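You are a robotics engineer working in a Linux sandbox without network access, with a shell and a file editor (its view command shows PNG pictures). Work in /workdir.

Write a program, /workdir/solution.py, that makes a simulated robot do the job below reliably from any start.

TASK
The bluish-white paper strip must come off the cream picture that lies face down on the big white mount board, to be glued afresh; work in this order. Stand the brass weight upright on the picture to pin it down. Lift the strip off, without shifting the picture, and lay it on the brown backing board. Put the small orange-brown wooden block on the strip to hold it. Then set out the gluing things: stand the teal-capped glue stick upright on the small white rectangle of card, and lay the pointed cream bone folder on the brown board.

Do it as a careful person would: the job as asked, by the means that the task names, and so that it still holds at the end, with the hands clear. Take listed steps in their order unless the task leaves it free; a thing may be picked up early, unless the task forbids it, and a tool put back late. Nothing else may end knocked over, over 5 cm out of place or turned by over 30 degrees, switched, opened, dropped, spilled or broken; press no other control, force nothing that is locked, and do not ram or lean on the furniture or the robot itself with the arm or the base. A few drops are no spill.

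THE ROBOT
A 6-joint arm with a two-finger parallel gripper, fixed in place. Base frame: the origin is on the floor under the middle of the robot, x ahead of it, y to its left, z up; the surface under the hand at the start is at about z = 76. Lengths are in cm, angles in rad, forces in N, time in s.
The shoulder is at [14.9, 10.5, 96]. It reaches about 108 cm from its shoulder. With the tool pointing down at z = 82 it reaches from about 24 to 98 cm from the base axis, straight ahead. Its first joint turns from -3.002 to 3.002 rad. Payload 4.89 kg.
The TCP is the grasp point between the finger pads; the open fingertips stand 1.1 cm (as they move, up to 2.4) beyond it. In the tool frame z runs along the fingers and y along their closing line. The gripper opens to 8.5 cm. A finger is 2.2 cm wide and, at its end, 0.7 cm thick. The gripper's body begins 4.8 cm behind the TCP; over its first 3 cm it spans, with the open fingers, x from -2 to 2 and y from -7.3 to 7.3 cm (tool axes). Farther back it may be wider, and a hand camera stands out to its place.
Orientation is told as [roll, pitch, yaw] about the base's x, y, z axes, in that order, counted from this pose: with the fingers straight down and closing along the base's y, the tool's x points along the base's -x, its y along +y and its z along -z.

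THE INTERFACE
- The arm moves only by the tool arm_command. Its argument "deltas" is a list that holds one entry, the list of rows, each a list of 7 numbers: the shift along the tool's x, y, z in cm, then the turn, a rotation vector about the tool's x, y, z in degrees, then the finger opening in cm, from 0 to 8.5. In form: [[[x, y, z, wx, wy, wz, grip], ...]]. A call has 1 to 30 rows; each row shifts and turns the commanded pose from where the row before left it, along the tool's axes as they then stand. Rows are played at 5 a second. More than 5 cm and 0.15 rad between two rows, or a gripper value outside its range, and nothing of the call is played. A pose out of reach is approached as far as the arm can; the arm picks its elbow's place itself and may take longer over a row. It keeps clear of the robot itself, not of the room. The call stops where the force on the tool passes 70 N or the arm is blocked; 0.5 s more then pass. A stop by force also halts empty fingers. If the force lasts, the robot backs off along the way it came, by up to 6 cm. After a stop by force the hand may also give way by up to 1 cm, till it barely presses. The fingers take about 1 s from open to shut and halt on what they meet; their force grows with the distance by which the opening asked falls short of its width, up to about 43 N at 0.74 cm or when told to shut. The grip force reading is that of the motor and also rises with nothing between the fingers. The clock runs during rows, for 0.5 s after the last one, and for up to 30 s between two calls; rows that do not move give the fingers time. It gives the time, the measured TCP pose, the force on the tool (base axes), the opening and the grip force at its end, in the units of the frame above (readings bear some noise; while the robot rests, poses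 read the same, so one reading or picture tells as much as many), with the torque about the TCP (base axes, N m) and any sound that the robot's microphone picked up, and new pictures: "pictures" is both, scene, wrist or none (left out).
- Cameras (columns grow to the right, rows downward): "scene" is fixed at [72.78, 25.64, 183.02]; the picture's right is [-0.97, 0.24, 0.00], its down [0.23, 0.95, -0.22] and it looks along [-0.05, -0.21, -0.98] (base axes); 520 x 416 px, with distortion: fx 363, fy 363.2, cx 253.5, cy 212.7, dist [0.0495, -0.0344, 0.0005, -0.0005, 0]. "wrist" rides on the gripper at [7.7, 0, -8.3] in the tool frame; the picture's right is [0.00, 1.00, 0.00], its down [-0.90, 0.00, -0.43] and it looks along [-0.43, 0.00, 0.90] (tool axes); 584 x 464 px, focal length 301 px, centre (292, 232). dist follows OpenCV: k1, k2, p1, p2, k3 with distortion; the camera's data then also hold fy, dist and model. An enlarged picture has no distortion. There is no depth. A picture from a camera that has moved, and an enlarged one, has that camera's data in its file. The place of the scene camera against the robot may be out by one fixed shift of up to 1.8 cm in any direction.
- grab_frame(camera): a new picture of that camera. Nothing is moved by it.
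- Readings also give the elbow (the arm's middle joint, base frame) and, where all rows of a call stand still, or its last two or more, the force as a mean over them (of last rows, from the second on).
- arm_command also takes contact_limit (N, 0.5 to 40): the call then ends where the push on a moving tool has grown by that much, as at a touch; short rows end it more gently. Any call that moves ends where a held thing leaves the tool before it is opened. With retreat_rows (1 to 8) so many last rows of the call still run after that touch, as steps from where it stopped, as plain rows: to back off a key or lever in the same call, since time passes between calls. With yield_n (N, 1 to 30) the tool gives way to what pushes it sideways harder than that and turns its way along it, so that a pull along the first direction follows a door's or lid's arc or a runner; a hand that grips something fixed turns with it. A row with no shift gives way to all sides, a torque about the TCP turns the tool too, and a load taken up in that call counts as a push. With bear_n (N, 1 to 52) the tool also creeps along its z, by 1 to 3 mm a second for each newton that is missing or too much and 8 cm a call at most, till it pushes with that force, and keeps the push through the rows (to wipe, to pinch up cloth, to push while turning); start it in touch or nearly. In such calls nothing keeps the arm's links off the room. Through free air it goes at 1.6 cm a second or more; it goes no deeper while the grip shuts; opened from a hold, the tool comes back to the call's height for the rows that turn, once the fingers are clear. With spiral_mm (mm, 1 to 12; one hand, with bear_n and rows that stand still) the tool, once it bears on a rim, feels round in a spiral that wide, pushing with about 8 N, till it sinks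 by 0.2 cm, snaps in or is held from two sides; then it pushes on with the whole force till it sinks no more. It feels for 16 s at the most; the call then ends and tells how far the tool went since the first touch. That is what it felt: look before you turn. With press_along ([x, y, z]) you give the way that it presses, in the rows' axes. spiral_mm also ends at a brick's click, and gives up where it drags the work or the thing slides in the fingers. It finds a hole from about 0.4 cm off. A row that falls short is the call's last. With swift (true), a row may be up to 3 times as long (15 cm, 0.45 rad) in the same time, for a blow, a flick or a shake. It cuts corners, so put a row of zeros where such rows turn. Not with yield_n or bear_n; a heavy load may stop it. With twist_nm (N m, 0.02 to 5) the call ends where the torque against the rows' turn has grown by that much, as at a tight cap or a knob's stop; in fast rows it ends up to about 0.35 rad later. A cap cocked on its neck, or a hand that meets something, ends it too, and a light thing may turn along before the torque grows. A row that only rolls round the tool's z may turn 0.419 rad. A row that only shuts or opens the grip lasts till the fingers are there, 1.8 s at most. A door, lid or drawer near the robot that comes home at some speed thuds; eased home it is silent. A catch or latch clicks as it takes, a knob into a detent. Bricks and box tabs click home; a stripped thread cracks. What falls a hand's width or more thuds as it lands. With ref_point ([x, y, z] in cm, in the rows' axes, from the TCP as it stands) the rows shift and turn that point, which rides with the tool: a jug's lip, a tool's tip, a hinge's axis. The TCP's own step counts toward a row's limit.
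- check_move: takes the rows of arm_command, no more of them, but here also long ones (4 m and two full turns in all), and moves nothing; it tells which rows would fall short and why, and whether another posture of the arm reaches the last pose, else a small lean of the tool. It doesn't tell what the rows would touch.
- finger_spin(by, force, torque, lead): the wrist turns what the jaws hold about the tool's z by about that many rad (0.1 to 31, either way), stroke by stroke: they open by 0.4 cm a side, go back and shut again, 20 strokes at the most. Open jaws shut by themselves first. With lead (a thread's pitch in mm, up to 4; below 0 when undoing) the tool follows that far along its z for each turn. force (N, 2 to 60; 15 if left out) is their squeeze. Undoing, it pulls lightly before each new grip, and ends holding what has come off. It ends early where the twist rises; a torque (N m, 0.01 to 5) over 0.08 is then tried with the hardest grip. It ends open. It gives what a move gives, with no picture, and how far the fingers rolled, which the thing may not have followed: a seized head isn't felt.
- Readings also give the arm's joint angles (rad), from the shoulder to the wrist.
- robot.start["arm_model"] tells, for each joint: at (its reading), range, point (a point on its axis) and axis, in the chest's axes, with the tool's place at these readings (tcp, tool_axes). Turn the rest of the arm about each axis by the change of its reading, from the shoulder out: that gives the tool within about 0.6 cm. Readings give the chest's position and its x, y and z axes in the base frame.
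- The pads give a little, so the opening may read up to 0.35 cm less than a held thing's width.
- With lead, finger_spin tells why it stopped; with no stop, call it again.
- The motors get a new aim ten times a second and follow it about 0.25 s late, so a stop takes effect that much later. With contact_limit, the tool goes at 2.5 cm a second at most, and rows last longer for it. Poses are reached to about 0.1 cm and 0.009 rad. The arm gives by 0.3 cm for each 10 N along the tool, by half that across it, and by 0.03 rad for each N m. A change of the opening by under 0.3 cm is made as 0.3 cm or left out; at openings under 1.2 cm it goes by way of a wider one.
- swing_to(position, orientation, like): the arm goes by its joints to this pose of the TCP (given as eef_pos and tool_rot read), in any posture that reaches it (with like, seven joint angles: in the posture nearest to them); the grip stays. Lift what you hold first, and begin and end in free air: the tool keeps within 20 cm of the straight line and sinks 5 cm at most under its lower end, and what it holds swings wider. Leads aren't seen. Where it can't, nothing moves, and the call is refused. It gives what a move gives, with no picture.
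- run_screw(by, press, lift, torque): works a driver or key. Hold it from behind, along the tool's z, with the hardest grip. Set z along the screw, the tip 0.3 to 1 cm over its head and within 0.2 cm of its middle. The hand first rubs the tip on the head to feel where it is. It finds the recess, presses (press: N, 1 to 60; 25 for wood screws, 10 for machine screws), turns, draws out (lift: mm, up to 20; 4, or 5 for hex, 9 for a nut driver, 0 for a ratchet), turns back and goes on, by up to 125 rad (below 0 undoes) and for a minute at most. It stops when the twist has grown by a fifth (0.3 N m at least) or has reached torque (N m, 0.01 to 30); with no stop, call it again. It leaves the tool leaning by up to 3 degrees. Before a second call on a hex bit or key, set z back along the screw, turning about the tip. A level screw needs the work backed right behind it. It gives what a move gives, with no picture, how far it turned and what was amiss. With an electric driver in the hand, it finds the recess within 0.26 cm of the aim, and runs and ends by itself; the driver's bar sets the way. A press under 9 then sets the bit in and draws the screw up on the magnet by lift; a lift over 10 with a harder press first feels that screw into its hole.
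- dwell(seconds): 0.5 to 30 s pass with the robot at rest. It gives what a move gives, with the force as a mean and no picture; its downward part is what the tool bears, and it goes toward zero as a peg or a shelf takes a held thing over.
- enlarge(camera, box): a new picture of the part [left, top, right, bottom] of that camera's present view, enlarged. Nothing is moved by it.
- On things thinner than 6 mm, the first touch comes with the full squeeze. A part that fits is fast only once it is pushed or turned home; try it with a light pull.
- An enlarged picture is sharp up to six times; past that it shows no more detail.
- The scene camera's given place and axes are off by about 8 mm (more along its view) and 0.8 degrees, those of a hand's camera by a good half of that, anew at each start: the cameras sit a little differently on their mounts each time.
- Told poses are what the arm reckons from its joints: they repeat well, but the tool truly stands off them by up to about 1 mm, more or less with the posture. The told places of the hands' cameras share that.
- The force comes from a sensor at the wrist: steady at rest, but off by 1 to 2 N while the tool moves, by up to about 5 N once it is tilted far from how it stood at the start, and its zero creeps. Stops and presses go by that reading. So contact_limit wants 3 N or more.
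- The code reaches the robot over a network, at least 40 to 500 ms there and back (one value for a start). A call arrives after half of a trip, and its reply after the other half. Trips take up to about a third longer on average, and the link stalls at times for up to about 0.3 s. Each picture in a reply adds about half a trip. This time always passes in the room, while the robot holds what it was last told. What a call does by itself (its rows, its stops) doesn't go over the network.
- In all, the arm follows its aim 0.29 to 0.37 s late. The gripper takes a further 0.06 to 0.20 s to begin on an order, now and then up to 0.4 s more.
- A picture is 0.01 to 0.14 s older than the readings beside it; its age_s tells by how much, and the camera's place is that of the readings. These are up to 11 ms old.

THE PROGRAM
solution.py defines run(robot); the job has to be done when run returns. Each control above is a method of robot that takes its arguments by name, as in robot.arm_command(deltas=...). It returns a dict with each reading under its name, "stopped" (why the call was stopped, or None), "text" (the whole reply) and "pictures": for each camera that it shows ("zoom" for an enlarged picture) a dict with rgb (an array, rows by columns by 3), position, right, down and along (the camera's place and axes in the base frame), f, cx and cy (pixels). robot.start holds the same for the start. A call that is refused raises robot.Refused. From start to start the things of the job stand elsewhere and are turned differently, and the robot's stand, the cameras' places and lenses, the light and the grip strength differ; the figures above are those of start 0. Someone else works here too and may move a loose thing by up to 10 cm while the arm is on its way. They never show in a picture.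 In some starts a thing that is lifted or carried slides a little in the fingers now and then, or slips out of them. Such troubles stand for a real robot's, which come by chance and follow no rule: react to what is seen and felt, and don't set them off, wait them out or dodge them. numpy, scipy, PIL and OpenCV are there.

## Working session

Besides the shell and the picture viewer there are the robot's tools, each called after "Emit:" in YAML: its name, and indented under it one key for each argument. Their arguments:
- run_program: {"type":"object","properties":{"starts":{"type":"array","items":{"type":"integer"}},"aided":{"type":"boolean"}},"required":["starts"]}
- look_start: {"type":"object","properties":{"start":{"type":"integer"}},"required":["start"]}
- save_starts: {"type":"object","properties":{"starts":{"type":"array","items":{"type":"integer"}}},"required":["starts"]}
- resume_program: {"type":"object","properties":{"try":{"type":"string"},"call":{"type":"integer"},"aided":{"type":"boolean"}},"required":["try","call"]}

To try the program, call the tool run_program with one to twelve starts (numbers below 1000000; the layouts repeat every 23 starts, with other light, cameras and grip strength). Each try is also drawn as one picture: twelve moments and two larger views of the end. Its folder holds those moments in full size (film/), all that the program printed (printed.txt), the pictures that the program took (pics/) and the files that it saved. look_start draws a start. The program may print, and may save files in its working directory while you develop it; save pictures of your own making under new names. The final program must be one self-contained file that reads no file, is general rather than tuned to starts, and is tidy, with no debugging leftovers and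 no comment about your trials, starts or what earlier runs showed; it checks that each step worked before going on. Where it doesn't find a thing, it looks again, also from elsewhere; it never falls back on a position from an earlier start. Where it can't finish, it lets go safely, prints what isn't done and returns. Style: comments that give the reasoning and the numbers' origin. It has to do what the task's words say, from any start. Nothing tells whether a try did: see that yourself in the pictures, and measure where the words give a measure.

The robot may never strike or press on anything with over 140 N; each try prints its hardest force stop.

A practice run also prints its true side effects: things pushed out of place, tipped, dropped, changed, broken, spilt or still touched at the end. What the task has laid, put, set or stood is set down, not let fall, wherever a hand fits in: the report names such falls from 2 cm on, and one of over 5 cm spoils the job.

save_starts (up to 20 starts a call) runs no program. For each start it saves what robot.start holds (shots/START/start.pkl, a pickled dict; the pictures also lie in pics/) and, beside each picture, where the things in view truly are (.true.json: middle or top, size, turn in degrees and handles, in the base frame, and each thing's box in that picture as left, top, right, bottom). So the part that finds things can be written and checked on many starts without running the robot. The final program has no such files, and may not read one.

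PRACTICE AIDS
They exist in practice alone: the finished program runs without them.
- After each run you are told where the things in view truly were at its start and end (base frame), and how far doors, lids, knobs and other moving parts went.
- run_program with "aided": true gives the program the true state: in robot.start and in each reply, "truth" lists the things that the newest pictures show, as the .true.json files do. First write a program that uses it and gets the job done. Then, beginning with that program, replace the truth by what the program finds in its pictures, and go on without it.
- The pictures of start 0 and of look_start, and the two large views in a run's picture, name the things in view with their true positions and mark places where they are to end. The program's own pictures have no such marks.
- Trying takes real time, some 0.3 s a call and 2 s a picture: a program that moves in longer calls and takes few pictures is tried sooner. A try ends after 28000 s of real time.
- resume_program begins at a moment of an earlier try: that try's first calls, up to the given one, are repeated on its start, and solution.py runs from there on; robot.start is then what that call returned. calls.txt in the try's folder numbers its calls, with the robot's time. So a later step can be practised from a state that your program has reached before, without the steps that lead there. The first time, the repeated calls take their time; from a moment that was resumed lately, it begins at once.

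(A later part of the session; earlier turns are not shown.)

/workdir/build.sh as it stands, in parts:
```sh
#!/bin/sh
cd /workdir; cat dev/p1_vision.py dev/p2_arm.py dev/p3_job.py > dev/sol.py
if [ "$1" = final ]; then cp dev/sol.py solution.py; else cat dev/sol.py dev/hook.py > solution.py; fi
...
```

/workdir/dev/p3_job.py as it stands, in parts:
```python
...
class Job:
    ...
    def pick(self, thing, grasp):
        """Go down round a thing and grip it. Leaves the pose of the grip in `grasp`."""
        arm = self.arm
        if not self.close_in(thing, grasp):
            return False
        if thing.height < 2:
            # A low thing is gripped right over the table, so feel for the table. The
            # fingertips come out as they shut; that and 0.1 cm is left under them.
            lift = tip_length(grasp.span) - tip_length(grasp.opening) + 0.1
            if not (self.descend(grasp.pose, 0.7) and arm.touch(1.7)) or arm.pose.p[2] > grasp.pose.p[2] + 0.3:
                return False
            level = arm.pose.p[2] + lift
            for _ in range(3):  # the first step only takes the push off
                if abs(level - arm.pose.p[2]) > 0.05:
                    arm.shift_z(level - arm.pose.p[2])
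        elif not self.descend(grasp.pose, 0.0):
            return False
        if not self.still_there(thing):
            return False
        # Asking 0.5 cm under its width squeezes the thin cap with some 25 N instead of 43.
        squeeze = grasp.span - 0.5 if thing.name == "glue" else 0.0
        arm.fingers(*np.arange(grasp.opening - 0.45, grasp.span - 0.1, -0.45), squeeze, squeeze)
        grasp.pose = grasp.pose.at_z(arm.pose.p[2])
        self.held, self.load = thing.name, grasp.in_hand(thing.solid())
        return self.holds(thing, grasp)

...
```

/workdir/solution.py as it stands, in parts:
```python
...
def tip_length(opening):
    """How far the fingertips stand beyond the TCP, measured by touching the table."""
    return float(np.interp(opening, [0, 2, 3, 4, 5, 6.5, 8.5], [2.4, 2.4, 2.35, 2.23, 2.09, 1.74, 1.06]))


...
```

Emit:
resume_program:
  try: "054_start3035"
  call: 68
  aided: true

```text
start 3035: the program ran to its end; ended at 218 s after 17 calls; force stops 0; side effects: none; picture: runs/061_start3035/film.png
truly, at the start (base frame, cm): brass paper weight middle [63.4, -49.9, 78.2], turned -15.0 degrees; watercolour picture middle [47.5, -28.0, 76.1], its own corners [[38.7, -14.1, 76.2], [39.8, -42.4, 76.2], [56.2, -41.8, 76.2], [55.1, -13.5, 76.2]], 100% lying open; picture's paper strip middle [54.3, -27.5, 76.2], its own corners [[50.8, -12.9, 76.3], [53.1, -42.5, 76.3], [57.8, -42.1, 76.2], [55.5, -12.5, 76.2]], 100% lying open; brown backing board middle [46.0, -70.0, 76.1], turned -90.0 degrees; pine offcut middle [73.3, -22.7, 76.7], turned 50.0 degrees; glue stick middle [78.8, -37.9, 80.8], turned -106.0 degrees; mount board offcut middle [87.0, -24.3, 76.1], turned -49.0 degrees; bone folder middle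 [82.0, -8.4, 76.3], turned 172.0 degrees; white mount board middle [47.6, -28.2, 76.1], turned -88.0 degrees
truly, at the end (base frame, cm): brass paper weight middle [46.8, -21.1, 78.2], turned -15.0 degrees; watercolour picture middle [47.5, -28.0, 76.1], its own corners [[38.7, -14.1, 76.2], [39.8, -42.4, 76.2], [56.2, -41.8, 76.2], [55.1, -13.5, 76.2]], 100% lying open; picture's paper strip middle [47.7, -69.0, 76.5], its own corners [[45.2, -55.6, 76.9], [45.3, -82.6, 76.4], [50.0, -82.7, 76.3], [49.8, -55.4, 76.3]], 98% lying open; brown backing board middle [46.0, -70.0, 76.1], turned -90.0 degrees; pine offcut middle [73.3, -22.7, 76.7], turned 50.0 degrees; glue stick middle [78.8, -37.9, 80.8], turned -106.0 degrees; mount board offcut middle [87.0, -24.3, 76.1], turned -49.0 degrees; bone folder middle [82.0, -8.4, 76.3], turned 172.0 degrees; near turn button middle [64.0, -78.3, 79.2], turned to 0.0 degrees (shut 0.0, open 90.0); left turn button middle [75.3, -58.1, 79.2], turned to 0.0 degrees (shut 0.0, open 90.0); filler sheet middle [76.5, -77.1, 78.5], its own corners [[67.0, -61.6, 78.5], [67.0, -92.6, 78.5], [86.0, -92.6, 78.5], [86.0, -61.6, 78.5]], 100% lying open; white window mat middle [76.5, -77.1, 78.4], turned -90.0 degrees; pine picture frame middle [76.5, -77.1, 77.5], turned -90.0 degrees; white mount board middle [47.6, -28.2, 76.1], turned -88.0 degrees; far turn button middle [88.9, -75.9, 79.2], turned to 0.0 degrees (shut 0.0, open 90.0); green pencil middle [85.5, -43.5, 76.4], turned -106.0 degrees
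truly, parts that move: left turn button turns from 0 (shut) to 90 (open) degrees: 0 at the start, 0 to 0 on the way, 0 at the end; near turn button turns from 0 (shut) to 90 (open) degrees: 0 at the start, 0 to 0 on the way, 0 at the end; right turn button turns from 0 (shut) to 90 (open) degrees: 0 at the start, 0 to 0 on the way, 0 at the end; far turn button turns from 0 (shut) to 90 (open) degrees: 0 at the start, 0 to 0 on the way, 0 at the end
start 79.25 F -0.2 w 3.75  ([45.4, -55.6, 76.9], [50.0, -55.4, 76.3], 77.8, 0.98) 76.7
grip 79.7 F 3.4 w 0.0  ([45.4, -55.6, 76.9], [50.0, -55.4, 76.3], 77.8, 0.98) 76.7
low 79.3 F -0.2 w 0.0  ([45.4, -55.6, 76.9], [50.0, -55.4, 76.3], 77.8, 0.98) 76.7
up held 80.21 F -0.6 w 0.0  ([45.4, -55.6, 76.9], [50.0, -55.4, 76.3], 77.8, 0.98) 76.7
low 79.26 F 0.2 w 0.0  ([45.4, -55.6, 76.9], [50.0, -55.4, 76.3], 77.8, 0.98) 76.7
up held 80.24 F -0.8 w 0.0  ([45.4, -55.6, 76.9], [50.0, -55.4, 76.3], 77.8, 0.98) 76.7
low 79.24 F 0.4 w 0.0  ([45.4, -55.6, 76.9], [50.0, -55.4, 76.3], 77.8, 0.98) 76.7
up held 80.27 F -0.7 w 0.0  ([45.4, -55.6, 76.9], [50.0, -55.4, 76.3], 77.8, 0.98) 76.7
low 79.28 F -0.1 w 0.0  ([45.4, -55.6, 76.9], [50.0, -55.4, 76.3], 77.8, 0.98) 76.7
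up held 80.3 F -0.6 w 0.0  ([45.4, -55.6, 76.9], [50.0, -55.4, 76.3], 77.8, 0.98) 76.7
low 79.17 F 0.4 w 0.0  ([45.4, -55.6, 76.9], [50.0, -55.4, 76.3], 77.8, 0.98) 76.7
eased 79.17 F 0.2 w 2.39  ([45.4, -55.6, 76.9], [50.0, -55.4, 76.3], 77.8, 0.98) 76.7
away 85.19 F -0.4 w 3.8  ([45.2, -55.6, 76.9], [49.8, -55.4, 76.3], 77.8, 0.98) 76.7
```

Emit:
resume_program:
  try: "054_start3035"
  call: 70
  aided: true

```text
start 3035: the program ran to its end; ended at 224 s after 17 calls; force stops 0; side effects: none; picture: runs/062_start3035/film.png
truly, at the start (base frame, cm): brass paper weight middle [63.4, -49.9, 78.2], turned -15.0 degrees; watercolour picture middle [47.5, -28.0, 76.1], its own corners [[38.7, -14.1, 76.2], [39.8, -42.4, 76.2], [56.2, -41.8, 76.2], [55.1, -13.5, 76.2]], 100% lying open; picture's paper strip middle [54.3, -27.5, 76.2], its own corners [[50.8, -12.9, 76.3], [53.1, -42.5, 76.3], [57.8, -42.1, 76.2], [55.5, -12.5, 76.2]], 100% lying open; brown backing board middle [46.0, -70.0, 76.1], turned -90.0 degrees; pine offcut middle [73.3, -22.7, 76.7], turned 50.0 degrees; glue stick middle [78.8, -37.9, 80.8], turned -106.0 degrees; mount board offcut middle [87.0, -24.3, 76.1], turned -49.0 degrees; bone folder middle [82.0, -8.4, 76.3], turned 172.0 degrees; white mount board middle [47.6, -28.2, 76.1], turned -88.0 degrees
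truly, at the end (base frame, cm): brass paper weight middle [46.8, -21.1, 78.2], turned -15.0 degrees; watercolour picture middle [47.5, -28.0, 76.1], its own corners [[38.7, -14.1, 76.2], [39.8, -42.4, 76.2], [56.2, -41.8, 76.2], [55.1, -13.5, 76.2]], 100% lying open; picture's paper strip middle [47.8, -69.0, 76.5], its own corners [[45.4, -55.5, 76.5], [45.3, -82.6, 76.4], [50.0, -82.7, 76.3], [50.0, -55.4, 76.3]], 98% lying open; brown backing board middle [46.0, -70.0, 76.1], turned -90.0 degrees; pine offcut middle [48.0, -62.6, 77.0], turned -90.0 degrees; glue stick middle [78.8, -37.9, 80.8], turned -106.0 degrees; mount board offcut middle [87.0, -24.3, 76.1], turned -49.0 degrees; bone folder middle [82.0, -8.4, 76.3], turned 172.0 degrees; near turn button middle [64.0, -78.3, 79.2], turned to 0.0 degrees (shut 0.0, open 90.0); left turn button middle [75.3, -58.1, 79.2], turned to 0.0 degrees (shut 0.0, open 90.0); filler sheet middle [76.5, -77.1, 78.5], its own corners [[67.0, -61.6, 78.5], [67.0, -92.6, 78.5], [86.0, -92.6, 78.5], [86.0, -61.6, 78.5]], 100% lying open; white window mat middle [76.5, -77.1, 78.4], turned -90.0 degrees; pine picture frame middle [76.5, -77.1, 77.5], turned -90.0 degrees; white mount board middle [47.6, -28.2, 76.1], turned -88.0 degrees; far turn button middle [88.9, -75.9, 79.2], turned to 0.0 degrees (shut 0.0, open 90.0); green pencil middle [85.5, -43.5, 76.4], turned -106.0 degrees
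truly, parts that move: left turn button turns from 0 (shut) to 90 (open) degrees: 0 at the start, 0 to 0 on the way, 0 at the end; near turn button turns from 0 (shut) to 90 (open) degrees: 0 at the start, 0 to 0 on the way, 0 at the end; far turn button turns from 0 (shut) to 90 (open) degrees: 0 at the start, 0 to 0 on the way, 0 at the end
start 78.4 F 0.2 w 3.75  ([45.4, -55.6, 76.9], [50.0, -55.4, 76.3], 77.8, 0.98) 76.7
grip 78.81 F -0.7 w 2.0  ([45.4, -55.6, 76.9], [50.0, -55.4, 76.3], 77.8, 0.98) 76.7
low 79.32 F 0.0 w 2.0  ([45.4, -55.6, 76.9], [50.0, -55.4, 76.3], 77.8, 0.98) 77.2
up held 80.25 F -0.7 w 2.0  ([45.4, -55.6, 76.9], [50.0, -55.4, 76.3], 77.8, 0.98) 78.1
low 79.31 F 0.2 w 2.0  ([45.4, -55.6, 76.9], [50.0, -55.4, 76.3], 77.8, 0.98) 77.2
up held 80.24 F -1.1 w 2.0  ([45.4, -55.6, 76.9], [50.0, -55.4, 76.3], 77.8, 0.98) 78.1
low 79.33 F 0.0 w 2.0  ([45.4, -55.6, 76.9], [50.0, -55.4, 76.3], 77.8, 0.98) 77.2
up held 80.27 F -1.0 w 2.0  ([45.4, -55.6, 76.9], [50.0, -55.4, 76.3], 77.8, 0.98) 78.2
low 79.37 F 0.2 w 2.0  ([45.4, -55.6, 76.9], [50.0, -55.4, 76.3], 77.8, 0.98) 77.2
up held 80.3 F -1.0 w 2.0  ([45.4, -55.5, 77.0], [50.0, -55.4, 76.3], 77.8, 0.98) 78.2
low 79.14 F -0.1 w 2.0  ([45.4, -55.5, 76.9], [50.0, -55.4, 76.3], 77.8, 0.98) 77.1
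eased 79.15 F 0.0 w 2.39  ([45.4, -55.5, 76.5], [50.0, -55.4, 76.3], 77.8, 0.98) 77.0
away 85.18 F -1.0 w 3.84  ([45.4, -55.5, 76.5], [50.0, -55.4, 76.3], 77.8, 0.98) 77.0
```

```bash
cd /workdir && python3 - <<'E'
p='dev/p3_job.py'; s=open(p).read()
old='''            # A low thing is gripped right over the table, so feel for the table. The
            # fingertips come out as they shut; that and 0.1 cm is left under them.
            lift = tip_length(grasp.span) - tip_length(grasp.opening) + 0.1
'''
new='''            # A low thing is gripped right over the table, so feel for the table. The
            # fingertips come out as they shut; that and 0.1 cm is left under them. The block
            # is held higher, as the strip's edge may curl up by 0.5 cm and catch on a finger.
            spare = 0.45 if thing.name == "block" else 0.1
            lift = tip_length(grasp.span) - tip_length(grasp.opening) + spare
'''
assert old in s
open(p,'w').write(s.replace(old,new))
E
./build.sh final; diff tmp/final_053.py solution.py; md5sum solution.py
```

```text
1120,1121c1120,1123
<             # fingertips come out as they shut; that and 0.1 cm is left under them.
<             lift = tip_length(grasp.span) - tip_length(grasp.opening) + 0.1
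---
>             # fingertips come out as they shut; that and 0.1 cm is left under them. The block
>             # is held higher, as the strip's edge may curl up by 0.5 cm and catch on a finger.
>             spare = 0.45 if thing.name == "block" else 0.1
>             lift = tip_length(grasp.span) - tip_length(grasp.opening) + spare
d0e65bc08bd092aec5d9333c5670dff8  solution.py
```

Emit:
run_program:
  starts: [4025,4026,4027,4028,4029,4030,4031,4032,4033,4034,4035,4036]
  aided: false

```text
start 4025: the program ran to its end; ended at 333 s after 169 calls; force stops 0; side effects: none; picture: runs/063_start4025/film.png
truly, at the start (base frame, cm): brass paper weight middle [68.5, -2.3, 78.2], turned 161.0 degrees; watercolour picture middle [87.5, -27.0, 76.1], its own corners [[96.3, -40.8, 76.2], [95.2, -12.6, 76.2], [78.8, -13.2, 76.2], [79.9, -41.5, 76.2]], 100% lying open; picture's paper strip middle [80.7, -27.5, 76.2], its own corners [[84.2, -42.1, 76.3], [81.9, -12.5, 76.3], [77.2, -12.8, 76.2], [79.5, -42.5, 76.2]], 100% lying open; brown backing board middle [88.5, 28.7, 76.1], turned -102.0 degrees; pine offcut middle [65.4, -20.0, 76.7], turned -49.0 degrees; glue stick middle [61.0, -11.3, 80.8], turned 128.0 degrees; mount board offcut middle [51.2, -33.9, 76.1], turned -21.0 degrees; bone folder middle [66.3, -33.6, 76.3], turned -163.0 degrees; green pencil middle [49.5, -11.5, 76.4], turned 74.0 degrees
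truly, at the end (base frame, cm): brass paper weight middle [88.3, -33.8, 78.2], turned -138.0 degrees; watercolour picture middle [87.6, -27.0, 76.1], its own corners [[96.3, -40.9, 76.2], [95.2, -12.6, 76.2], [78.8, -13.2, 76.2], [79.9, -41.5, 76.2]], 100% lying open; picture's paper strip middle [90.1, 26.7, 76.4], its own corners [[89.3, 12.8, 76.4], [95.5, 39.6, 76.4], [90.9, 40.7, 76.3], [84.8, 13.9, 76.3]], 100% lying open; brown backing board middle [88.5, 28.7, 76.1], turned -102.0 degrees; pine offcut middle [88.9, 21.8, 77.0], turned 77.0 degrees; glue stick middle [51.3, -33.9, 81.0], turned 112.0 degrees; mount board offcut middle [51.2, -33.9, 76.1], turned -21.0 degrees; bone folder middle [81.1, 30.3, 76.6], turned -103.0 degrees; green pencil middle [49.5, -11.5, 76.4], turned 74.0 degrees; aluminium ruler middle [67.8, -53.3, 76.4], turned 92.0 degrees; eraser middle [80.7, -52.5, 76.9], turned 33.0 degrees; left turn button middle [59.7, 3.1, 79.2], turned to 0.0 degrees (shut 0.0, open 90.0); white mount board middle [87.4, -26.8, 76.1], turned 92.0 degrees
truly, parts that move: left turn button turns from 0 (shut) to 90 (open) degrees: 0 at the start, 0 to 0 on the way, 0 at the end; near turn button turns from 0 (shut) to 90 (open) degrees: 0 at the start, 0 to 0 on the way, 0 at the end; far turn button turns from 0 (shut) to 90 (open) degrees: 0 at the start, 0 to 0 on the way, 0 at the end; right turn button turns from 0 (shut) to 90 (open) degrees: 0 at the start, 0 to 0 on the way, 0 at the end

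start 4026: the program ran to its end; ended at 280 s after 146 calls; force stops 0; side effects: none; picture: runs/063_start4026/film.png
truly, at the start (base frame, cm): brass paper weight middle [57.7, -6.6, 78.2], turned 124.0 degrees; watercolour picture middle [87.5, -27.1, 76.1], its own corners [[96.3, -40.9, 76.2], [95.2, -12.6, 76.2], [78.8, -13.2, 76.2], [79.9, -41.5, 76.2]], 100% lying open; picture's paper strip middle [80.7, -27.5, 76.2], its own corners [[84.2, -42.1, 76.3], [81.9, -12.5, 76.3], [77.2, -12.9, 76.2], [79.5, -42.5, 76.2]], 100% lying open; brown backing board middle [93.6, 17.0, 76.1], turned -95.0 degrees; pine offcut middle [58.7, -21.0, 76.7], turned -56.0 degrees; glue stick middle [59.6, -13.9, 80.8], turned 44.0 degrees; mount board offcut middle [55.0, -32.3, 76.1], turned 91.0 degrees; bone folder middle [59.7, -40.9, 76.3], turned -168.0 degrees; filler sheet middle [58.5, 22.1, 78.5], its own corners [[68.0, 6.6, 78.5], [68.0, 37.6, 78.5], [49.0, 37.6, 78.5], [49.0, 6.6, 78.5]], 100% lying open; white window mat middle [58.5, 22.1, 78.4], turned 90.0 degrees; far turn button middle [46.1, 20.9, 79.2], turned to 0.0 degrees (shut 0.0, open 90.0); pine picture frame middle [58.5, 22.1, 77.5], turned 90.0 degrees; right turn button middle [57.3, 41.1, 79.2], turned to 0.0 degrees (shut 0.0, open 90.0); near turn button middle [70.9, 23.3, 79.2], turned to 0.0 degrees (shut 0.0, open 90.0); left turn button middle [59.7, 3.1, 79.2], turned to 0.0 degrees (shut 0.0, open 90.0); green pencil middle [49.5, -11.5, 76.4], turned 74.0 degrees
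truly, at the end (base frame, cm): brass paper weight middle [88.4, -33.9, 78.2], turned 123.0 degrees; watercolour picture middle [87.5, -27.1, 76.1], its own corners [[96.3, -40.9, 76.2], [95.2, -12.6, 76.2], [78.8, -13.2, 76.2], [79.9, -41.5, 76.2]], 100% lying open; picture's paper strip middle [93.9, 15.3, 76.4], its own corners [[94.9, 1.2, 76.4], [97.4, 28.9, 76.4], [92.8, 29.3, 76.3], [90.3, 1.7, 76.3]], 100% lying open; brown backing board middle [93.6, 17.0, 76.1], turned -95.0 degrees; pine offcut middle [93.2, 9.4, 77.0], turned 85.0 degrees; glue stick middle [55.0, -32.4, 81.0], turned 14.0 degrees; mount board offcut middle [55.0, -32.3, 76.1], turned 91.0 degrees; bone folder middle [85.8, 17.9, 76.6], turned -95.0 degrees; green pencil middle [49.5, -11.5, 76.4], turned 74.0 degrees; aluminium ruler middle [67.8, -53.3, 76.4], turned 92.0 degrees; eraser middle [80.7, -52.6, 76.9], turned 33.0 degrees; white mount board middle [87.4, -26.8, 76.1], turned 92.0 degrees; left turn button middle [59.7, 3.1, 79.2], turned to 0.0 degrees (shut 0.0, open 90.0); second length of tape middle [80.8, -60.4, 77.5], its own corners [[81.9, -59.0, 76.1], [80.5, -62.3, 76.1], [80.5, -61.9, 79.0], [81.8, -59.1, 79.0]], 19% lying open
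truly, parts that move: far turn button turns from 0 (shut) to 90 (open) degrees: 0 at the start, 0 to 0 on the way, 0 at the end; right turn button turns from 0 (shut) to 90 (open) degrees: 0 at the start, 0 to 0 on the way, 0 at the end; near turn button turns from 0 (shut) to 90 (open) degrees: 0 at the start, 0 to 0 on the way, 0 at the end; left turn button turns from 0 (shut) to 90 (open) degrees: 0 at the start, 0 to 0 on the way, 0 at the end

start 4027: the program ran to its end; ended at 301 s after 150 calls; force stops 0; side effects: none; picture: runs/063_start4027/film.png
truly, at the start (base frame, cm): brass paper weight middle [81.2, 2.1, 78.2], turned -163.0 degrees; watercolour picture middle [92.5, -22.0, 76.1], its own corners [[101.3, -35.8, 76.2], [100.2, -7.6, 76.2], [83.8, -8.2, 76.2], [84.9, -36.5, 76.2]], 100% lying open; picture's paper strip middle [85.7, -22.5, 76.2], its own corners [[89.2, -37.1, 76.3], [86.9, -7.5, 76.3], [82.2, -7.8, 76.2], [84.5, -37.5, 76.2]], 100% lying open; brown backing board middle [92.3, 25.2, 76.1], turned 88.0 degrees; pine offcut middle [75.6, -18.0, 76.7], turned -170.0 degrees; glue stick middle [60.3, -10.7, 80.8], turned -84.0 degrees; mount board offcut middle [52.9, -32.0, 76.1], turned -29.0 degrees; bone folder middle [76.6, -32.8, 76.3], turned -73.0 degrees; green pencil middle [54.5, -6.5, 76.4], turned 74.0 degrees
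truly, at the end (base frame, cm): brass paper weight middle [92.1, -14.9, 78.2], turned -163.0 degrees; watercolour picture middle [92.6, -22.0, 76.1], its own corners [[101.4, -35.8, 76.2], [100.1, -7.5, 76.2], [83.8, -8.2, 76.2], [85.0, -36.5, 76.2]], 100% lying open; picture's paper strip middle [91.3, 26.5, 76.4], its own corners [[93.1, 12.7, 76.4], [94.2, 40.1, 76.4], [89.5, 40.3, 76.3], [88.5, 12.9, 76.3]], 99% lying open; brown backing board middle [92.3, 25.2, 76.1], turned 88.0 degrees; pine offcut middle [91.0, 18.2, 77.0], turned -92.0 degrees; glue stick middle [53.0, -32.2, 81.0], turned -114.0 degrees; mount board offcut middle [52.9, -32.0, 76.1], turned -29.0 degrees; bone folder middle [84.9, 31.3, 76.6], turned 88.0 degrees; green pencil middle [54.5, -6.5, 76.4], turned 74.0 degrees; aluminium ruler middle [72.8, -48.3, 76.4], turned 92.0 degrees; eraser middle [85.7, -47.5, 76.9], turned 33.0 degrees
truly, parts that move: left turn button turns from 0 (shut) to 90 (open) degrees: 0 at the start, 0 to 0 on the way, 0 at the end; near turn button turns from 0 (shut) to 90 (open) degrees: 0 at the start, 0 to 0 on the way, 0 at the end; far turn button turns from 0 (shut) to 90 (open) degrees: 0 at the start, 0 to 0 on the way, 0 at the end; right turn button turns from 0 (shut) to 90 (open) degrees: 0 at the start, 0 to 0 on the way, 0 at the end

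start 4028: the program ran to its end; ended at 348 s after 188 calls; force stops 0; side effects: none; picture: runs/063_start4028/film.png
truly, at the start (base frame, cm): brass paper weight middle [63.5, 1.1, 78.2], turned -28.0 degrees; watercolour picture middle [87.5, -22.0, 76.1], its own corners [[96.3, -35.8, 76.2], [95.2, -7.6, 76.2], [78.8, -8.2, 76.2], [79.9, -36.5, 76.2]], 100% lying open; picture's paper strip middle [80.7, -22.5, 76.2], its own corners [[84.2, -37.1, 76.3], [81.9, -7.5, 76.3], [77.2, -7.8, 76.2], [79.5, -37.5, 76.2]], 100% lying open; brown backing board middle [90.7, 28.0, 76.1], turned -99.0 degrees; pine offcut middle [58.6, -11.3, 76.7], turned -86.0 degrees; glue stick middle [68.7, -12.7, 80.8], turned -85.0 degrees; mount board offcut middle [46.0, -34.4, 76.1], turned 10.0 degrees; bone folder middle [66.2, -23.1, 76.3], turned -40.0 degrees; green pencil middle [49.5, -6.5, 76.4], turned 74.0 degrees; left turn button middle [59.7, 8.1, 79.2], turned to 0.0 degrees (shut 0.0, open 90.0)
truly, at the end (base frame, cm): brass paper weight middle [88.6, -28.8, 78.2], turned -117.0 degrees; watercolour picture middle [87.5, -22.0, 76.1], its own corners [[96.3, -35.8, 76.2], [95.2, -7.6, 76.2], [78.8, -8.2, 76.2], [79.9, -36.5, 76.2]], 100% lying open; picture's paper strip middle [91.1, 28.1, 76.4], its own corners [[91.3, 14.1, 76.3], [95.5, 41.3, 76.4], [90.9, 42.0, 76.3], [86.7, 14.8, 76.3]], 100% lying open; brown backing board middle [90.7, 28.0, 76.1], turned -99.0 degrees; pine offcut middle [90.1, 20.1, 77.0], turned 82.0 degrees; glue stick middle [46.2, -34.4, 81.0], turned -128.0 degrees; mount board offcut middle [46.0, -34.4, 76.1], turned 10.0 degrees; bone folder middle [83.2, 28.9, 76.6], turned 81.0 degrees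; aluminium ruler middle [67.8, -48.3, 76.4], turned 92.0 degrees; green pencil middle [49.5, -6.5, 76.4], turned 74.0 degrees; eraser middle [80.7, -47.5, 76.9], turned 33.0 degrees
truly, parts that move: left turn button turns from 0 (shut) to 90 (open) degrees: 0 at the start, 0 to 0 on the way, 0 at the end; near turn button turns from 0 (shut) to 90 (open) degrees: 0 at the start, 0 to 0 on the way, 0 at the end; far turn button turns from 0 (shut) to 90 (open) degrees: 0 at the start, 0 to 0 on the way, 0 at the end; right turn button turns from 0 (shut) to 90 (open) degrees: 0 at the start, 0 to 0 on the way, 0 at the end

start 4029: the program ran to its end; ended at 337 s after 186 calls; force stops 0; side effects: none; picture: runs/063_start4029/film.png
truly, at the start (base frame, cm): brass paper weight middle [52.2, -45.1, 78.2], turned -81.0 degrees; watercolour picture middle [52.5, -22.9, 76.1], its own corners [[43.7, -9.1, 76.2], [44.8, -37.4, 76.2], [61.2, -36.8, 76.2], [60.1, -8.5, 76.2]], 100% lying open; picture's paper strip middle [59.3, -22.5, 76.2], its own corners [[55.8, -7.9, 76.3], [58.1, -37.5, 76.3], [62.8, -37.1, 76.2], [60.5, -7.5, 76.2]], 100% lying open; brown backing board middle [48.0, -71.8, 76.1], turned -106.0 degrees; pine offcut middle [77.2, -33.3, 76.7], turned 55.0 degrees; glue stick middle [67.5, -35.8, 80.8], turned -69.0 degrees; mount board offcut middle [88.7, -11.4, 76.1], turned -68.0 degrees; bone folder middle [73.8, -20.0, 76.3], turned 85.0 degrees; white mount board middle [52.6, -23.2, 76.1], turned -88.0 degrees
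truly, at the end (base frame, cm): brass paper weight middle [51.2, -16.4, 78.2], turned -50.0 degrees; watercolour picture middle [52.5, -22.9, 76.1], its own corners [[43.7, -9.1, 76.2], [44.8, -37.4, 76.2], [61.2, -36.8, 76.2], [60.1, -8.5, 76.2]], 100% lying open; picture's paper strip middle [50.4, -71.1, 76.4], its own corners [[51.8, -57.3, 76.4], [44.7, -83.8, 76.4], [49.2, -85.0, 76.3], [56.3, -58.5, 76.3]], 100% lying open; brown backing board middle [48.0, -71.8, 76.1], turned -106.0 degrees; pine offcut middle [52.0, -66.2, 77.0], turned -100.0 degrees; glue stick middle [88.7, -11.6, 81.0], turned -40.0 degrees; mount board offcut middle [88.7, -11.4, 76.1], turned -68.0 degrees; bone folder middle [41.1, -68.3, 76.6], turned 74.0 degrees; aluminium ruler middle [72.2, 3.3, 76.4], turned -88.0 degrees; green pencil middle [90.5, -38.5, 76.4], turned -106.0 degrees; eraser middle [59.3, 2.6, 76.9], turned -147.0 degrees; second length of tape middle [59.2, 10.4, 77.5], its own corners [[58.1, 9.0, 76.1], [59.5, 12.3, 76.1], [59.5, 11.9, 79.0], [58.2, 9.1, 79.0]], 19% lying open; third length of tape middle [56.4, 9.2, 77.5], its own corners [[54.9, 10.1, 76.1], [58.0, 9.0, 76.1], [58.1, 9.1, 79.0], [55.0, 10.0, 79.0]], 18% lying open
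truly, parts that move: left turn button turns from 0 (shut) to 90 (open) degrees: 0 at the start, 0 to 0 on the way, 0 at the end; near turn button turns from 0 (shut) to 90 (open) degrees: 0 at the start, 0 to 0 on the way, 0 at the end; far turn button turns from 0 (shut) to 90 (open) degrees: 0 at the start, 0 to 0 on the way, 0 at the end; right turn button turns from 0 (shut) to 90 (open) degrees: 0 at the start, 0 to 0 on the way, 0 at the end

start 4030: the program ran to its end; ended at 312 s after 142 calls; force stops 0; side effects: none; picture: runs/063_start4030/film.png
truly, at the start (base frame, cm): brass paper weight middle [63.4, -3.5, 78.2], turned 99.0 degrees; watercolour picture middle [87.5, -22.1, 76.1], its own corners [[96.3, -35.9, 76.2], [95.2, -7.6, 76.2], [78.8, -8.2, 76.2], [79.9, -36.5, 76.2]], 100% lying open; picture's paper strip middle [80.7, -22.5, 76.2], its own corners [[84.2, -37.1, 76.3], [81.9, -7.5, 76.3], [77.2, -7.9, 76.2], [79.5, -37.5, 76.2]], 100% lying open; brown backing board middle [91.9, 24.2, 76.1], turned -112.0 degrees; pine offcut middle [59.2, -12.7, 76.7], turned 177.0 degrees; glue stick middle [60.8, -21.4, 80.8], turned -75.0 degrees; mount board offcut middle [55.3, -31.5, 76.1], turned 131.0 degrees; bone folder middle [71.9, -34.4, 76.3], turned 86.0 degrees; far turn button middle [46.1, 25.9, 79.2], turned to 0.0 degrees (shut 0.0, open 90.0); filler sheet middle [58.5, 27.1, 78.5], its own corners [[68.0, 11.6, 78.5], [68.0, 42.6, 78.5], [49.0, 42.6, 78.5], [49.0, 11.6, 78.5]], 100% lying open; white window mat middle [58.5, 27.1, 78.4], turned 90.0 degrees; clear acrylic pane middle [58.5, 27.1, 78.2], turned 90.0 degrees; pine picture frame middle [58.5, 27.1, 77.5], turned 90.0 degrees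; right turn button middle [57.3, 46.1, 79.2], turned to 0.0 degrees (shut 0.0, open 90.0); near turn button middle [70.9, 28.3, 79.2], turned to 0.0 degrees (shut 0.0, open 90.0); left turn button middle [59.7, 8.1, 79.2], turned to 0.0 degrees (shut 0.0, open 90.0)
truly, at the end (base frame, cm): brass paper weight middle [88.4, -28.6, 78.2], turned 69.0 degrees; watercolour picture middle [87.5, -22.1, 76.1], its own corners [[96.3, -35.9, 76.2], [95.2, -7.6, 76.2], [78.8, -8.2, 76.2], [79.9, -36.5, 76.2]], 100% lying open; picture's paper strip middle [91.4, 21.9, 76.4], its own corners [[88.1, 8.4, 76.4], [98.8, 33.7, 76.4], [94.5, 35.5, 76.3], [83.9, 10.2, 76.3]], 100% lying open; brown backing board middle [91.9, 24.2, 76.1], turned -112.0 degrees; pine offcut middle [89.1, 16.6, 77.0], turned -113.0 degrees; glue stick middle [55.6, -31.4, 81.0], turned -75.0 degrees; mount board offcut middle [55.3, -31.5, 76.1], turned 131.0 degrees; bone folder middle [85.0, 27.4, 76.6], turned -112.0 degrees; aluminium ruler middle [67.8, -48.3, 76.4], turned 92.0 degrees; green pencil middle [49.5, -6.5, 76.4], turned 74.0 degrees; eraser middle [80.7, -47.6, 76.9], turned 33.0 degrees; white mount board middle [87.4, -21.8, 76.1], turned 92.0 degrees; second length of tape middle [80.8, -55.4, 77.5], its own corners [[81.9, -54.0, 76.1], [80.5, -57.3, 76.1], [80.5, -56.9, 79.0], [81.8, -54.1, 79.0]], 19% lying open; third length of tape middle [83.6, -54.2, 77.5], its own corners [[85.1, -55.1, 76.1], [82.0, -54.0, 76.1], [81.9, -54.1, 79.0], [85.0, -55.0, 79.0]], 18% lying open; opened tape roll middle [82.9, -56.4, 77.5], turned 90.0 degrees
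truly, parts that move: far turn button turns from 0 (shut) to 90 (open) degrees: 0 at the start, 0 to 0 on the way, 0 at the end; right turn button turns from 0 (shut) to 90 (open) degrees: 0 at the start, 0 to 0 on the way, 0 at the end; near turn button turns from 0 (shut) to 90 (open) degrees: 0 at the start, 0 to 0 on the way, 0 at the end; left turn button turns from 0 (shut) to 90 (open) degrees: 0 at the start, 0 to 0 on the way, 0 at the end

start 4031: the program ran to its end; ended at 328 s after 172 calls; force stops 0; side effects: none; picture: runs/063_start4031/film.png
truly, at the start (base frame, cm): brass paper weight middle [65.2, -49.8, 78.2], turned -180.0 degrees; watercolour picture middle [56.2, -25.0, 76.1], its own corners [[59.8, -9.1, 76.2], [40.6, -29.8, 76.2], [52.6, -41.0, 76.2], [71.9, -20.2, 76.2]], 100% lying open; picture's paper strip middle [61.4, -29.5, 76.2], its own corners [[69.3, -16.8, 76.3], [50.0, -39.3, 76.3], [53.5, -42.3, 76.2], [72.8, -19.8, 76.2]], 100% lying open; brown backing board middle [25.5, -53.7, 76.1], turned -135.0 degrees; pine offcut middle [49.8, -51.2, 76.7], turned -140.0 degrees; glue stick middle [57.6, -62.6, 80.8], turned 16.0 degrees; mount board offcut middle [78.3, -45.2, 76.1], turned 46.0 degrees; bone folder middle [84.6, -32.2, 76.3], turned -11.0 degrees; white mount board middle [56.2, -25.3, 76.1], turned -133.0 degrees; eraser middle [79.1, -11.8, 76.9], turned 168.0 degrees; third length of tape middle [81.8, -5.1, 77.5], its own corners [[81.4, -3.4, 76.1], [82.8, -6.4, 76.1], [82.9, -6.3, 79.0], [81.3, -3.5, 79.0]], 18% lying open; fourth length of tape middle [82.6, -2.2, 77.5], its own corners [[84.1, -1.6, 76.1], [81.4, -3.3, 76.1], [81.3, -3.4, 79.0], [84.2, -1.6, 79.0]],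 19% lying open; opened tape roll middle [83.8, -4.0, 77.5], turned -135.0 degrees
truly, at the end (base frame, cm): brass paper weight middle [60.5, -19.6, 78.2], turned -150.0 degrees; watercolour picture middle [56.2, -25.0, 76.1], its own corners [[59.8, -9.1, 76.2], [40.6, -29.9, 76.2], [52.7, -41.0, 76.2], [71.9, -20.2, 76.2]], 100% lying open; picture's paper strip middle [26.4, -56.0, 76.4], its own corners [[34.7, -44.4, 76.4], [15.1, -64.5, 76.4], [18.5, -67.7, 76.3], [38.0, -47.8, 76.3]], 100% lying open; brown backing board middle [25.5, -53.7, 76.1], turned -135.0 degrees; pine offcut middle [22.2, -59.9, 77.0], turned 44.0 degrees; glue stick middle [78.3, -45.2, 81.0], turned 32.0 degrees; mount board offcut middle [78.3, -45.2, 76.1], turned 46.0 degrees; bone folder middle [20.3, -48.2, 76.6], turned -135.0 degrees; green pencil middle [72.1, -62.9, 76.4], turned -151.0 degrees; aluminium ruler middle [88.8, -20.4, 76.4], turned -133.0 degrees; left turn button middle [54.6, -66.0, 79.2], turned to 0.0 degrees (shut 0.0, open 90.0); white mount board middle [56.2, -25.3, 76.1], turned -133.0 degrees; eraser middle [79.1, -11.8, 76.9], turned 168.0 degrees
truly, parts that move: left turn button turns from 0 (shut) to 90 (open) degrees: 0 at the start, 0 to 0 on the way, 0 at the end; near turn button turns from 0 (shut) to 90 (open) degrees: 0 at the start, 0 to 0 on the way, 0 at the end; far turn button turns from 0 (shut) to 90 (open) degrees: 0 at the start, 0 to 0 on the way, 0 at the end; right turn button turns from 0 (shut) to 90 (open) degrees: 0 at the start, 0 to 0 on the way, 0 at the end

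start 4032: the program ran to its end; ended at 285 s after 147 calls; force stops 0; side effects: none; picture: runs/063_start4032/film.png
truly, at the start (base frame, cm): brass paper weight middle [67.3, -3.0, 78.2], turned 55.0 degrees; watercolour picture middle [87.5, -27.1, 76.1], its own corners [[96.3, -40.9, 76.2], [95.2, -12.6, 76.2], [78.8, -13.2, 76.2], [79.9, -41.5, 76.2]], 100% lying open; picture's paper strip middle [80.7, -27.5, 76.2], its own corners [[84.2, -42.1, 76.3], [81.9, -12.5, 76.3], [77.2, -12.9, 76.2], [79.5, -42.5, 76.2]], 100% lying open; brown backing board middle [88.4, 24.3, 76.1], turned 97.0 degrees; pine offcut middle [48.4, -25.0, 76.7], turned 12.0 degrees; glue stick middle [72.3, -17.1, 80.8], turned 130.0 degrees; mount board offcut middle [59.5, -33.9, 76.1], turned -9.0 degrees; bone folder middle [68.2, -38.1, 76.3], turned -89.0 degrees; far turn button middle [46.1, 20.9, 79.2], turned to 0.0 degrees (shut 0.0, open 90.0); filler sheet middle [58.5, 22.1, 78.5], its own corners [[68.0, 6.6, 78.5], [68.0, 37.6, 78.5], [49.0, 37.6, 78.5], [49.0, 6.6, 78.5]], 100% lying open; white window mat middle [58.5, 22.1, 78.4], turned 90.0 degrees; clear acrylic pane middle [58.5, 22.1, 78.2], turned 90.0 degrees; pine picture frame middle [58.5, 22.1, 77.5], turned 90.0 degrees; left turn button middle [59.7, 3.1, 79.2], turned to 0.0 degrees (shut 0.0, open 90.0); near turn button middle [70.9, 23.3, 79.2], turned to 0.0 degrees (shut 0.0, open 90.0); right turn button middle [57.3, 41.1, 79.2], turned to 0.0 degrees (shut 0.0, open 90.0)
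truly, at the end (base frame, cm): brass paper weight middle [88.4, -33.9, 78.2], turned 116.0 degrees; watercolour picture middle [87.5, -27.1, 76.1], its own corners [[96.3, -40.9, 76.2], [95.2, -12.6, 76.2], [78.8, -13.2, 76.2], [79.9, -41.5, 76.2]], 100% lying open; picture's paper strip middle [90.5, 23.0, 76.4], its own corners [[94.8, 9.7, 76.4], [90.8, 37.0, 76.4], [86.2, 36.3, 76.3], [90.2, 9.1, 76.3]], 100% lying open; brown backing board middle [88.4, 24.3, 76.1], turned 97.0 degrees; pine offcut middle [91.2, 17.8, 77.0], turned 99.0 degrees; glue stick middle [59.8, -34.0, 81.0], turned 100.0 degrees; mount board offcut middle [59.5, -33.9, 76.1], turned -9.0 degrees; bone folder middle [80.9, 23.0, 76.6], turned 98.0 degrees; aluminium ruler middle [67.8, -53.3, 76.4], turned 92.0 degrees; green pencil middle [49.5, -11.5, 76.4], turned 74.0 degrees; eraser middle [80.7, -52.6, 76.9], turned 33.0 degrees; white mount board middle [87.4, -26.8, 76.1], turned 92.0 degrees; second length of tape middle [80.8, -60.4, 77.5], its own corners [[81.9, -59.0, 76.1], [80.5, -62.3, 76.1], [80.5, -61.9, 79.0], [81.8, -59.1, 79.0]], 19% lying open; third length of tape middle [83.6, -59.2, 77.5], its own corners [[85.1, -60.1, 76.1], [82.0, -59.0, 76.1], [81.9, -59.1, 79.0], [85.0, -60.0, 79.0]], 18% lying open; opened tape roll middle [82.9, -61.4, 77.5], turned 90.0 degrees; left turn button middle [59.7, 3.1, 79.2], turned to 0.0 degrees (shut 0.0, open 90.0)
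truly, parts that move: far turn button turns from 0 (shut) to 90 (open) degrees: 0 at the start, 0 to 0 on the way, 0 at the end; left turn button turns from 0 (shut) to 90 (open) degrees: 0 at the start, 0 to 0 on the way, 0 at the end; near turn button turns from 0 (shut) to 90 (open) degrees: 0 at the start, 0 to 0 on the way, 0 at the end; right turn button turns from 0 (shut) to 90 (open) degrees: 0 at the start, 0 to 0 on the way, 0 at the end

start 4033: the program ran to its end; ended at 286 s after 145 calls; force stops 0; side effects: none; picture: runs/063_start4033/film.png
truly, at the start (base frame, cm): brass paper weight middle [72.5, -43.6, 78.2], turned -90.0 degrees; watercolour picture middle [57.5, -18.0, 76.1], its own corners [[48.7, -4.1, 76.2], [49.8, -32.4, 76.2], [66.2, -31.8, 76.2], [65.1, -3.5, 76.2]], 100% lying open; picture's paper strip middle [64.3, -17.5, 76.2], its own corners [[60.8, -2.9, 76.3], [63.1, -32.5, 76.3], [67.8, -32.1, 76.2], [65.5, -2.5, 76.2]], 100% lying open; brown backing board middle [53.7, -60.4, 76.1], turned 84.0 degrees; pine offcut middle [74.0, -7.0, 76.7], turned -153.0 degrees; glue stick middle [74.9, -32.2, 80.8], turned -28.0 degrees; mount board offcut middle [88.1, -17.3, 76.1], turned -99.0 degrees; bone folder middle [87.5, -2.5, 76.3], turned 32.0 degrees; fourth length of tape middle [59.9, 16.8, 77.5], its own corners [[60.6, 18.4, 76.1], [59.9, 15.2, 76.1], [60.0, 15.1, 79.0], [60.7, 18.4, 79.0]], 19% lying open; third length of tape middle [61.4, 14.2, 77.5], its own corners [[59.9, 15.1, 76.1], [63.0, 14.0, 76.1], [63.1, 14.1, 79.0], [60.0, 15.0, 79.0]], 18% lying open; opened tape roll middle [62.1, 16.4, 77.5], turned -90.0 degrees; eraser middle [64.3, 7.6, 76.9], turned -147.0 degrees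; aluminium ruler middle [77.2, 8.3, 76.4], turned -88.0 degrees; white mount board middle [57.6, -18.2, 76.1], turned -88.0 degrees
truly, at the end (base frame, cm): brass paper weight middle [56.4, -11.4, 78.2], turned -60.0 degrees; watercolour picture middle [57.5, -18.0, 76.1], its own corners [[48.7, -4.1, 76.2], [49.8, -32.4, 76.2], [66.2, -31.8, 76.2], [65.1, -3.5, 76.2]], 100% lying open; picture's paper strip middle [56.1, -60.1, 76.5], its own corners [[55.5, -45.5, 76.4], [52.7, -74.3, 76.4], [57.4, -74.5, 76.3], [60.1, -46.2, 76.3]], 100% lying open; brown backing board middle [53.7, -60.4, 76.1], turned 84.0 degrees; pine offcut middle [56.7, -54.2, 77.0], turned 84.0 degrees; glue stick middle [88.1, -17.3, 81.0], turned -27.0 degrees; mount board offcut middle [88.1, -17.3, 76.1], turned -99.0 degrees; bone folder middle [46.2, -59.8, 76.6], turned -96.0 degrees; green pencil middle [95.5, -33.5, 76.4], turned -106.0 degrees; aluminium ruler middle [77.2, 8.3, 76.4], turned -88.0 degrees; left turn button middle [85.3, -48.1, 79.2], turned to 0.0 degrees (shut 0.0, open 90.0); white mount board middle [57.6, -18.2, 76.1], turned -88.0 degrees; eraser middle [64.3, 7.6, 76.9], turned -147.0 degrees
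truly, parts that move: left turn button turns from 0 (shut) to 90 (open) degrees: 0 at the start, 0 to 0 on the way, 0 at the end; near turn button turns from 0 (shut) to 90 (open) degrees: 0 at the start, 0 to 0 on the way, 0 at the end; far turn button turns from 0 (shut) to 90 (open) degrees: 0 at the start, 0 to 0 on the way, 0 at the end; right turn button turns from 0 (shut) to 90 (open) degrees: 0 at the start, 0 to 0 on the way, 0 at the end

start 4034: the program ran to its end; ended at 358 s after 169 calls; force stops 0; side effects: none; picture: runs/063_start4034/film.png
truly, at the start (base frame, cm): brass paper weight middle [87.1, 1.6, 78.2], turned 154.0 degrees; watercolour picture middle [92.5, -22.0, 76.1], its own corners [[101.3, -35.8, 76.2], [100.2, -7.6, 76.2], [83.8, -8.2, 76.2], [84.9, -36.5, 76.2]], 100% lying open; picture's paper strip middle [85.7, -22.5, 76.2], its own corners [[89.2, -37.1, 76.3], [86.9, -7.5, 76.3], [82.2, -7.8, 76.2], [84.5, -37.5, 76.2]], 100% lying open; brown backing board middle [99.1, 35.2, 76.1], turned -79.0 degrees; pine offcut middle [62.5, -35.0, 76.7], turned 137.0 degrees; glue stick middle [79.5, 14.4, 80.8], turned 171.0 degrees; mount board offcut middle [52.0, -22.2, 76.1], turned -92.0 degrees; bone folder middle [70.9, -14.9, 76.3], turned 35.0 degrees; green pencil middle [54.5, -6.5, 76.4], turned 74.0 degrees; left turn button middle [64.7, 8.1, 79.2], turned to 0.0 degrees (shut 0.0, open 90.0); aluminium ruler middle [72.8, -48.3, 76.4], turned 92.0 degrees; white mount board middle [92.4, -21.8, 76.1], turned 92.0 degrees
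truly, at the end (base frame, cm): brass paper weight middle [92.1, -14.8, 78.2], turned 153.0 degrees; watercolour picture middle [92.5, -22.0, 76.1], its own corners [[101.3, -35.8, 76.2], [100.2, -7.6, 76.2], [83.8, -8.2, 76.2], [84.9, -36.5, 76.2]], 100% lying open; picture's paper strip middle [98.6, 33.7, 76.5], its own corners [[104.5, 21.3, 76.4], [97.5, 47.3, 76.4], [93.0, 46.2, 76.3], [100.0, 20.0, 76.3]], 99% lying open; brown backing board middle [99.1, 35.2, 76.1], turned -79.0 degrees; pine offcut middle [100.2, 27.8, 77.0], turned -165.0 degrees; glue stick middle [52.1, -22.3, 81.0], turned 140.0 degrees; mount board offcut middle [52.0, -22.2, 76.1], turned -92.0 degrees; bone folder middle [90.9, 29.6, 76.6], turned 101.0 degrees; green pencil middle [54.5, -6.5, 76.4], turned 74.0 degrees; left turn button middle [64.7, 8.1, 79.2], turned to 0.0 degrees (shut 0.0, open 90.0); aluminium ruler middle [72.8, -48.3, 76.4], turned 92.0 degrees
truly, parts that move: left turn button turns from 0 (shut) to 90 (open) degrees: 0 at the start, 0 to 0 on the way, 0 at the end; near turn button turns from 0 (shut) to 90 (open) degrees: 0 at the start, 0 to 0 on the way, 0 at the end; far turn button turns from 0 (shut) to 90 (open) degrees: 0 at the start, 0 to 0 on the way, 0 at the end; right turn button turns from 0 (shut) to 90 (open) degrees: 0 at the start, 0 to 0 on the way, 0 at the end

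start 4035: the program ran to its end; ended at 274 s after 149 calls; force stops 0; side effects: none; picture: runs/063_start4035/film.png
truly, at the start (base frame, cm): brass paper weight middle [70.9, -2.8, 78.2], turned -68.0 degrees; watercolour picture middle [87.5, -27.0, 76.1], its own corners [[96.3, -40.8, 76.2], [95.2, -12.6, 76.2], [78.8, -13.2, 76.2], [79.9, -41.5, 76.2]], 100% lying open; picture's paper strip middle [80.7, -27.5, 76.2], its own corners [[84.2, -42.1, 76.3], [81.9, -12.5, 76.3], [77.2, -12.8, 76.2], [79.5, -42.5, 76.2]], 100% lying open; brown backing board middle [89.0, 15.0, 76.1], turned 90.0 degrees; pine offcut middle [67.7, -14.9, 76.7], turned 153.0 degrees; glue stick middle [53.9, -24.2, 80.8], turned 119.0 degrees; mount board offcut middle [50.9, -35.6, 76.1], turned 70.0 degrees; bone folder middle [67.8, -27.0, 76.3], turned 56.0 degrees; green pencil middle [49.5, -11.5, 76.4], turned 74.0 degrees; left turn button middle [59.7, 3.1, 79.2], turned to 0.0 degrees (shut 0.0, open 90.0); far turn button middle [46.0, 20.9, 79.2], turned to 0.0 degrees (shut 0.0, open 90.0)
truly, at the end (base frame, cm): brass paper weight middle [88.2, -33.9, 78.2], turned -38.0 degrees; watercolour picture middle [87.5, -27.0, 76.1], its own corners [[96.3, -40.8, 76.2], [95.1, -12.5, 76.2], [78.7, -13.2, 76.2], [79.9, -41.5, 76.2]], 100% lying open; picture's paper strip middle [90.6, 14.8, 76.4], its own corners [[93.0, 0.6, 76.4], [92.5, 29.1, 76.4], [87.9, 28.9, 76.3], [88.4, 0.6, 76.3]], 100% lying open; brown backing board middle [89.0, 15.0, 76.1], turned 90.0 degrees; pine offcut middle [90.8, 8.1, 77.0], turned -89.0 degrees; glue stick middle [50.9, -35.6, 81.0], turned 118.0 degrees; mount board offcut middle [50.9, -35.6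, 76.1], turned 70.0 degrees; bone folder middle [81.5, 15.1, 76.6], turned 90.0 degrees; green pencil middle [49.5, -11.5, 76.4], turned 74.0 degrees; aluminium ruler middle [67.8, -53.3, 76.4], turned 92.0 degrees; eraser middle [80.7, -52.5, 76.9], turned 33.0 degrees
truly, parts that move: left turn button turns from 0 (shut) to 90 (open) degrees: 0 at the start, 0 to 0 on the way, 0 at the end; far turn button turns from 0 (shut) to 90 (open) degrees: 0 at the start, 0 to 0 on the way, 0 at the end; near turn button turns from 0 (shut) to 90 (open) degrees: 0 at the start, 0 to 0 on the way, 0 at the end; right turn button turns from 0 (shut) to 90 (open) degrees: 0 at the start, 0 to 0 on the way, 0 at the end

start 4036: the program ran to its end; ended at 320 s after 160 calls; force stops 0; side effects: none; picture: runs/063_start4036/film.png
truly, at the start (base frame, cm): brass paper weight middle [59.5, -11.0, 78.2], turned -7.0 degrees; watercolour picture middle [87.5, -27.1, 76.1], its own corners [[96.3, -40.9, 76.2], [95.2, -12.6, 76.2], [78.8, -13.2, 76.2], [79.9, -41.5, 76.2]], 100% lying open; picture's paper strip middle [80.7, -27.5, 76.2], its own corners [[84.2, -42.1, 76.3], [81.9, -12.5, 76.3], [77.2, -12.9, 76.2], [79.5, -42.5, 76.2]], 100% lying open; brown backing board middle [90.1, 21.7, 76.1], turned 82.0 degrees; pine offcut middle [67.0, -16.2, 76.7], turned -92.0 degrees; glue stick middle [74.3, -1.3, 80.8], turned -120.0 degrees; mount board offcut middle [57.7, -38.9, 76.1], turned 159.0 degrees; bone folder middle [71.2, -29.2, 76.3], turned -100.0 degrees; left turn button middle [59.7, 3.1, 79.2], turned to 0.0 degrees (shut 0.0, open 90.0); green pencil middle [49.5, -11.5, 76.4], turned 74.0 degrees; filler sheet middle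 [58.5, 22.1, 78.5], its own corners [[68.0, 6.6, 78.5], [68.0, 37.6, 78.5], [49.0, 37.6, 78.5], [49.0, 6.6, 78.5]], 100% lying open; white window mat middle [58.5, 22.1, 78.4], turned 90.0 degrees; pine picture frame middle [58.5, 22.1, 77.5], turned 90.0 degrees; far turn button middle [46.1, 20.9, 79.2], turned to 0.0 degrees (shut 0.0, open 90.0); near turn button middle [70.9, 23.3, 79.2], turned to 0.0 degrees (shut 0.0, open 90.0)
truly, at the end (base frame, cm): brass paper weight middle [88.1, -33.7, 78.2], turned -5.0 degrees; watercolour picture middle [87.5, -27.1, 76.1], its own corners [[96.3, -40.9, 76.2], [95.1, -12.6, 76.2], [78.7, -13.3, 76.2], [79.9, -41.5, 76.2]], 100% lying open; picture's paper strip middle [92.4, 22.4, 76.4], its own corners [[92.8, 8.1, 76.4], [97.1, 36.0, 76.4], [92.5, 36.8, 76.3], [88.2, 8.7, 76.3]], 100% lying open; brown backing board middle [90.1, 21.7, 76.1], turned 82.0 degrees; pine offcut middle [91.3, 14.7, 77.0], turned 80.0 degrees; glue stick middle [57.8, -38.9, 81.0], turned -150.0 degrees; mount board offcut middle [57.7, -38.9, 76.1], turned 159.0 degrees; bone folder middle [82.6, 22.9, 76.6], turned 81.0 degrees; aluminium ruler middle [67.8, -53.3, 76.4], turned 92.0 degrees; eraser middle [80.7, -52.6, 76.9], turned 33.0 degrees; green pencil middle [49.5, -11.5, 76.4], turned 74.0 degrees; second length of tape middle [80.8, -60.4, 77.5], its own corners [[81.9, -59.0, 76.1], [80.5, -62.3, 76.1], [80.5, -61.9, 79.0], [81.8, -59.1, 79.0]], 19% lying open; third length of tape middle [83.6, -59.2, 77.5], its own corners [[85.1, -60.1, 76.1], [82.0, -59.0, 76.1], [81.9, -59.1, 79.0], [85.0, -60.0, 79.0]], 18% lying open; white mount board middle [87.4, -26.8, 76.1], turned 92.0 degrees; opened tape roll middle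 [82.9, -61.4, 77.5], turned 90.0 degrees; first length of tape middle [82.3, -63.4, 77.6], its own corners [[80.5, -62.3, 76.1], [84.4, -63.4, 76.4], [84.5, -63.4, 79.0], [80.5, -62.0, 79.0]], 18% lying open
truly, parts that move: left turn button turns from 0 (shut) to 90 (open) degrees: 0 at the start, 0 to 0 on the way, 0 at the end; far turn button turns from 0 (shut) to 90 (open) degrees: 0 at the start, 0 to 0 on the way, 0 at the end; near turn button turns from 0 (shut) to 90 (open) degrees: 0 at the start, 0 to 0 on the way, 0 at the end; right turn button turns from 0 (shut) to 90 (open) degrees: 0 at the start, 0 to 0 on the way, 0 at the end
```

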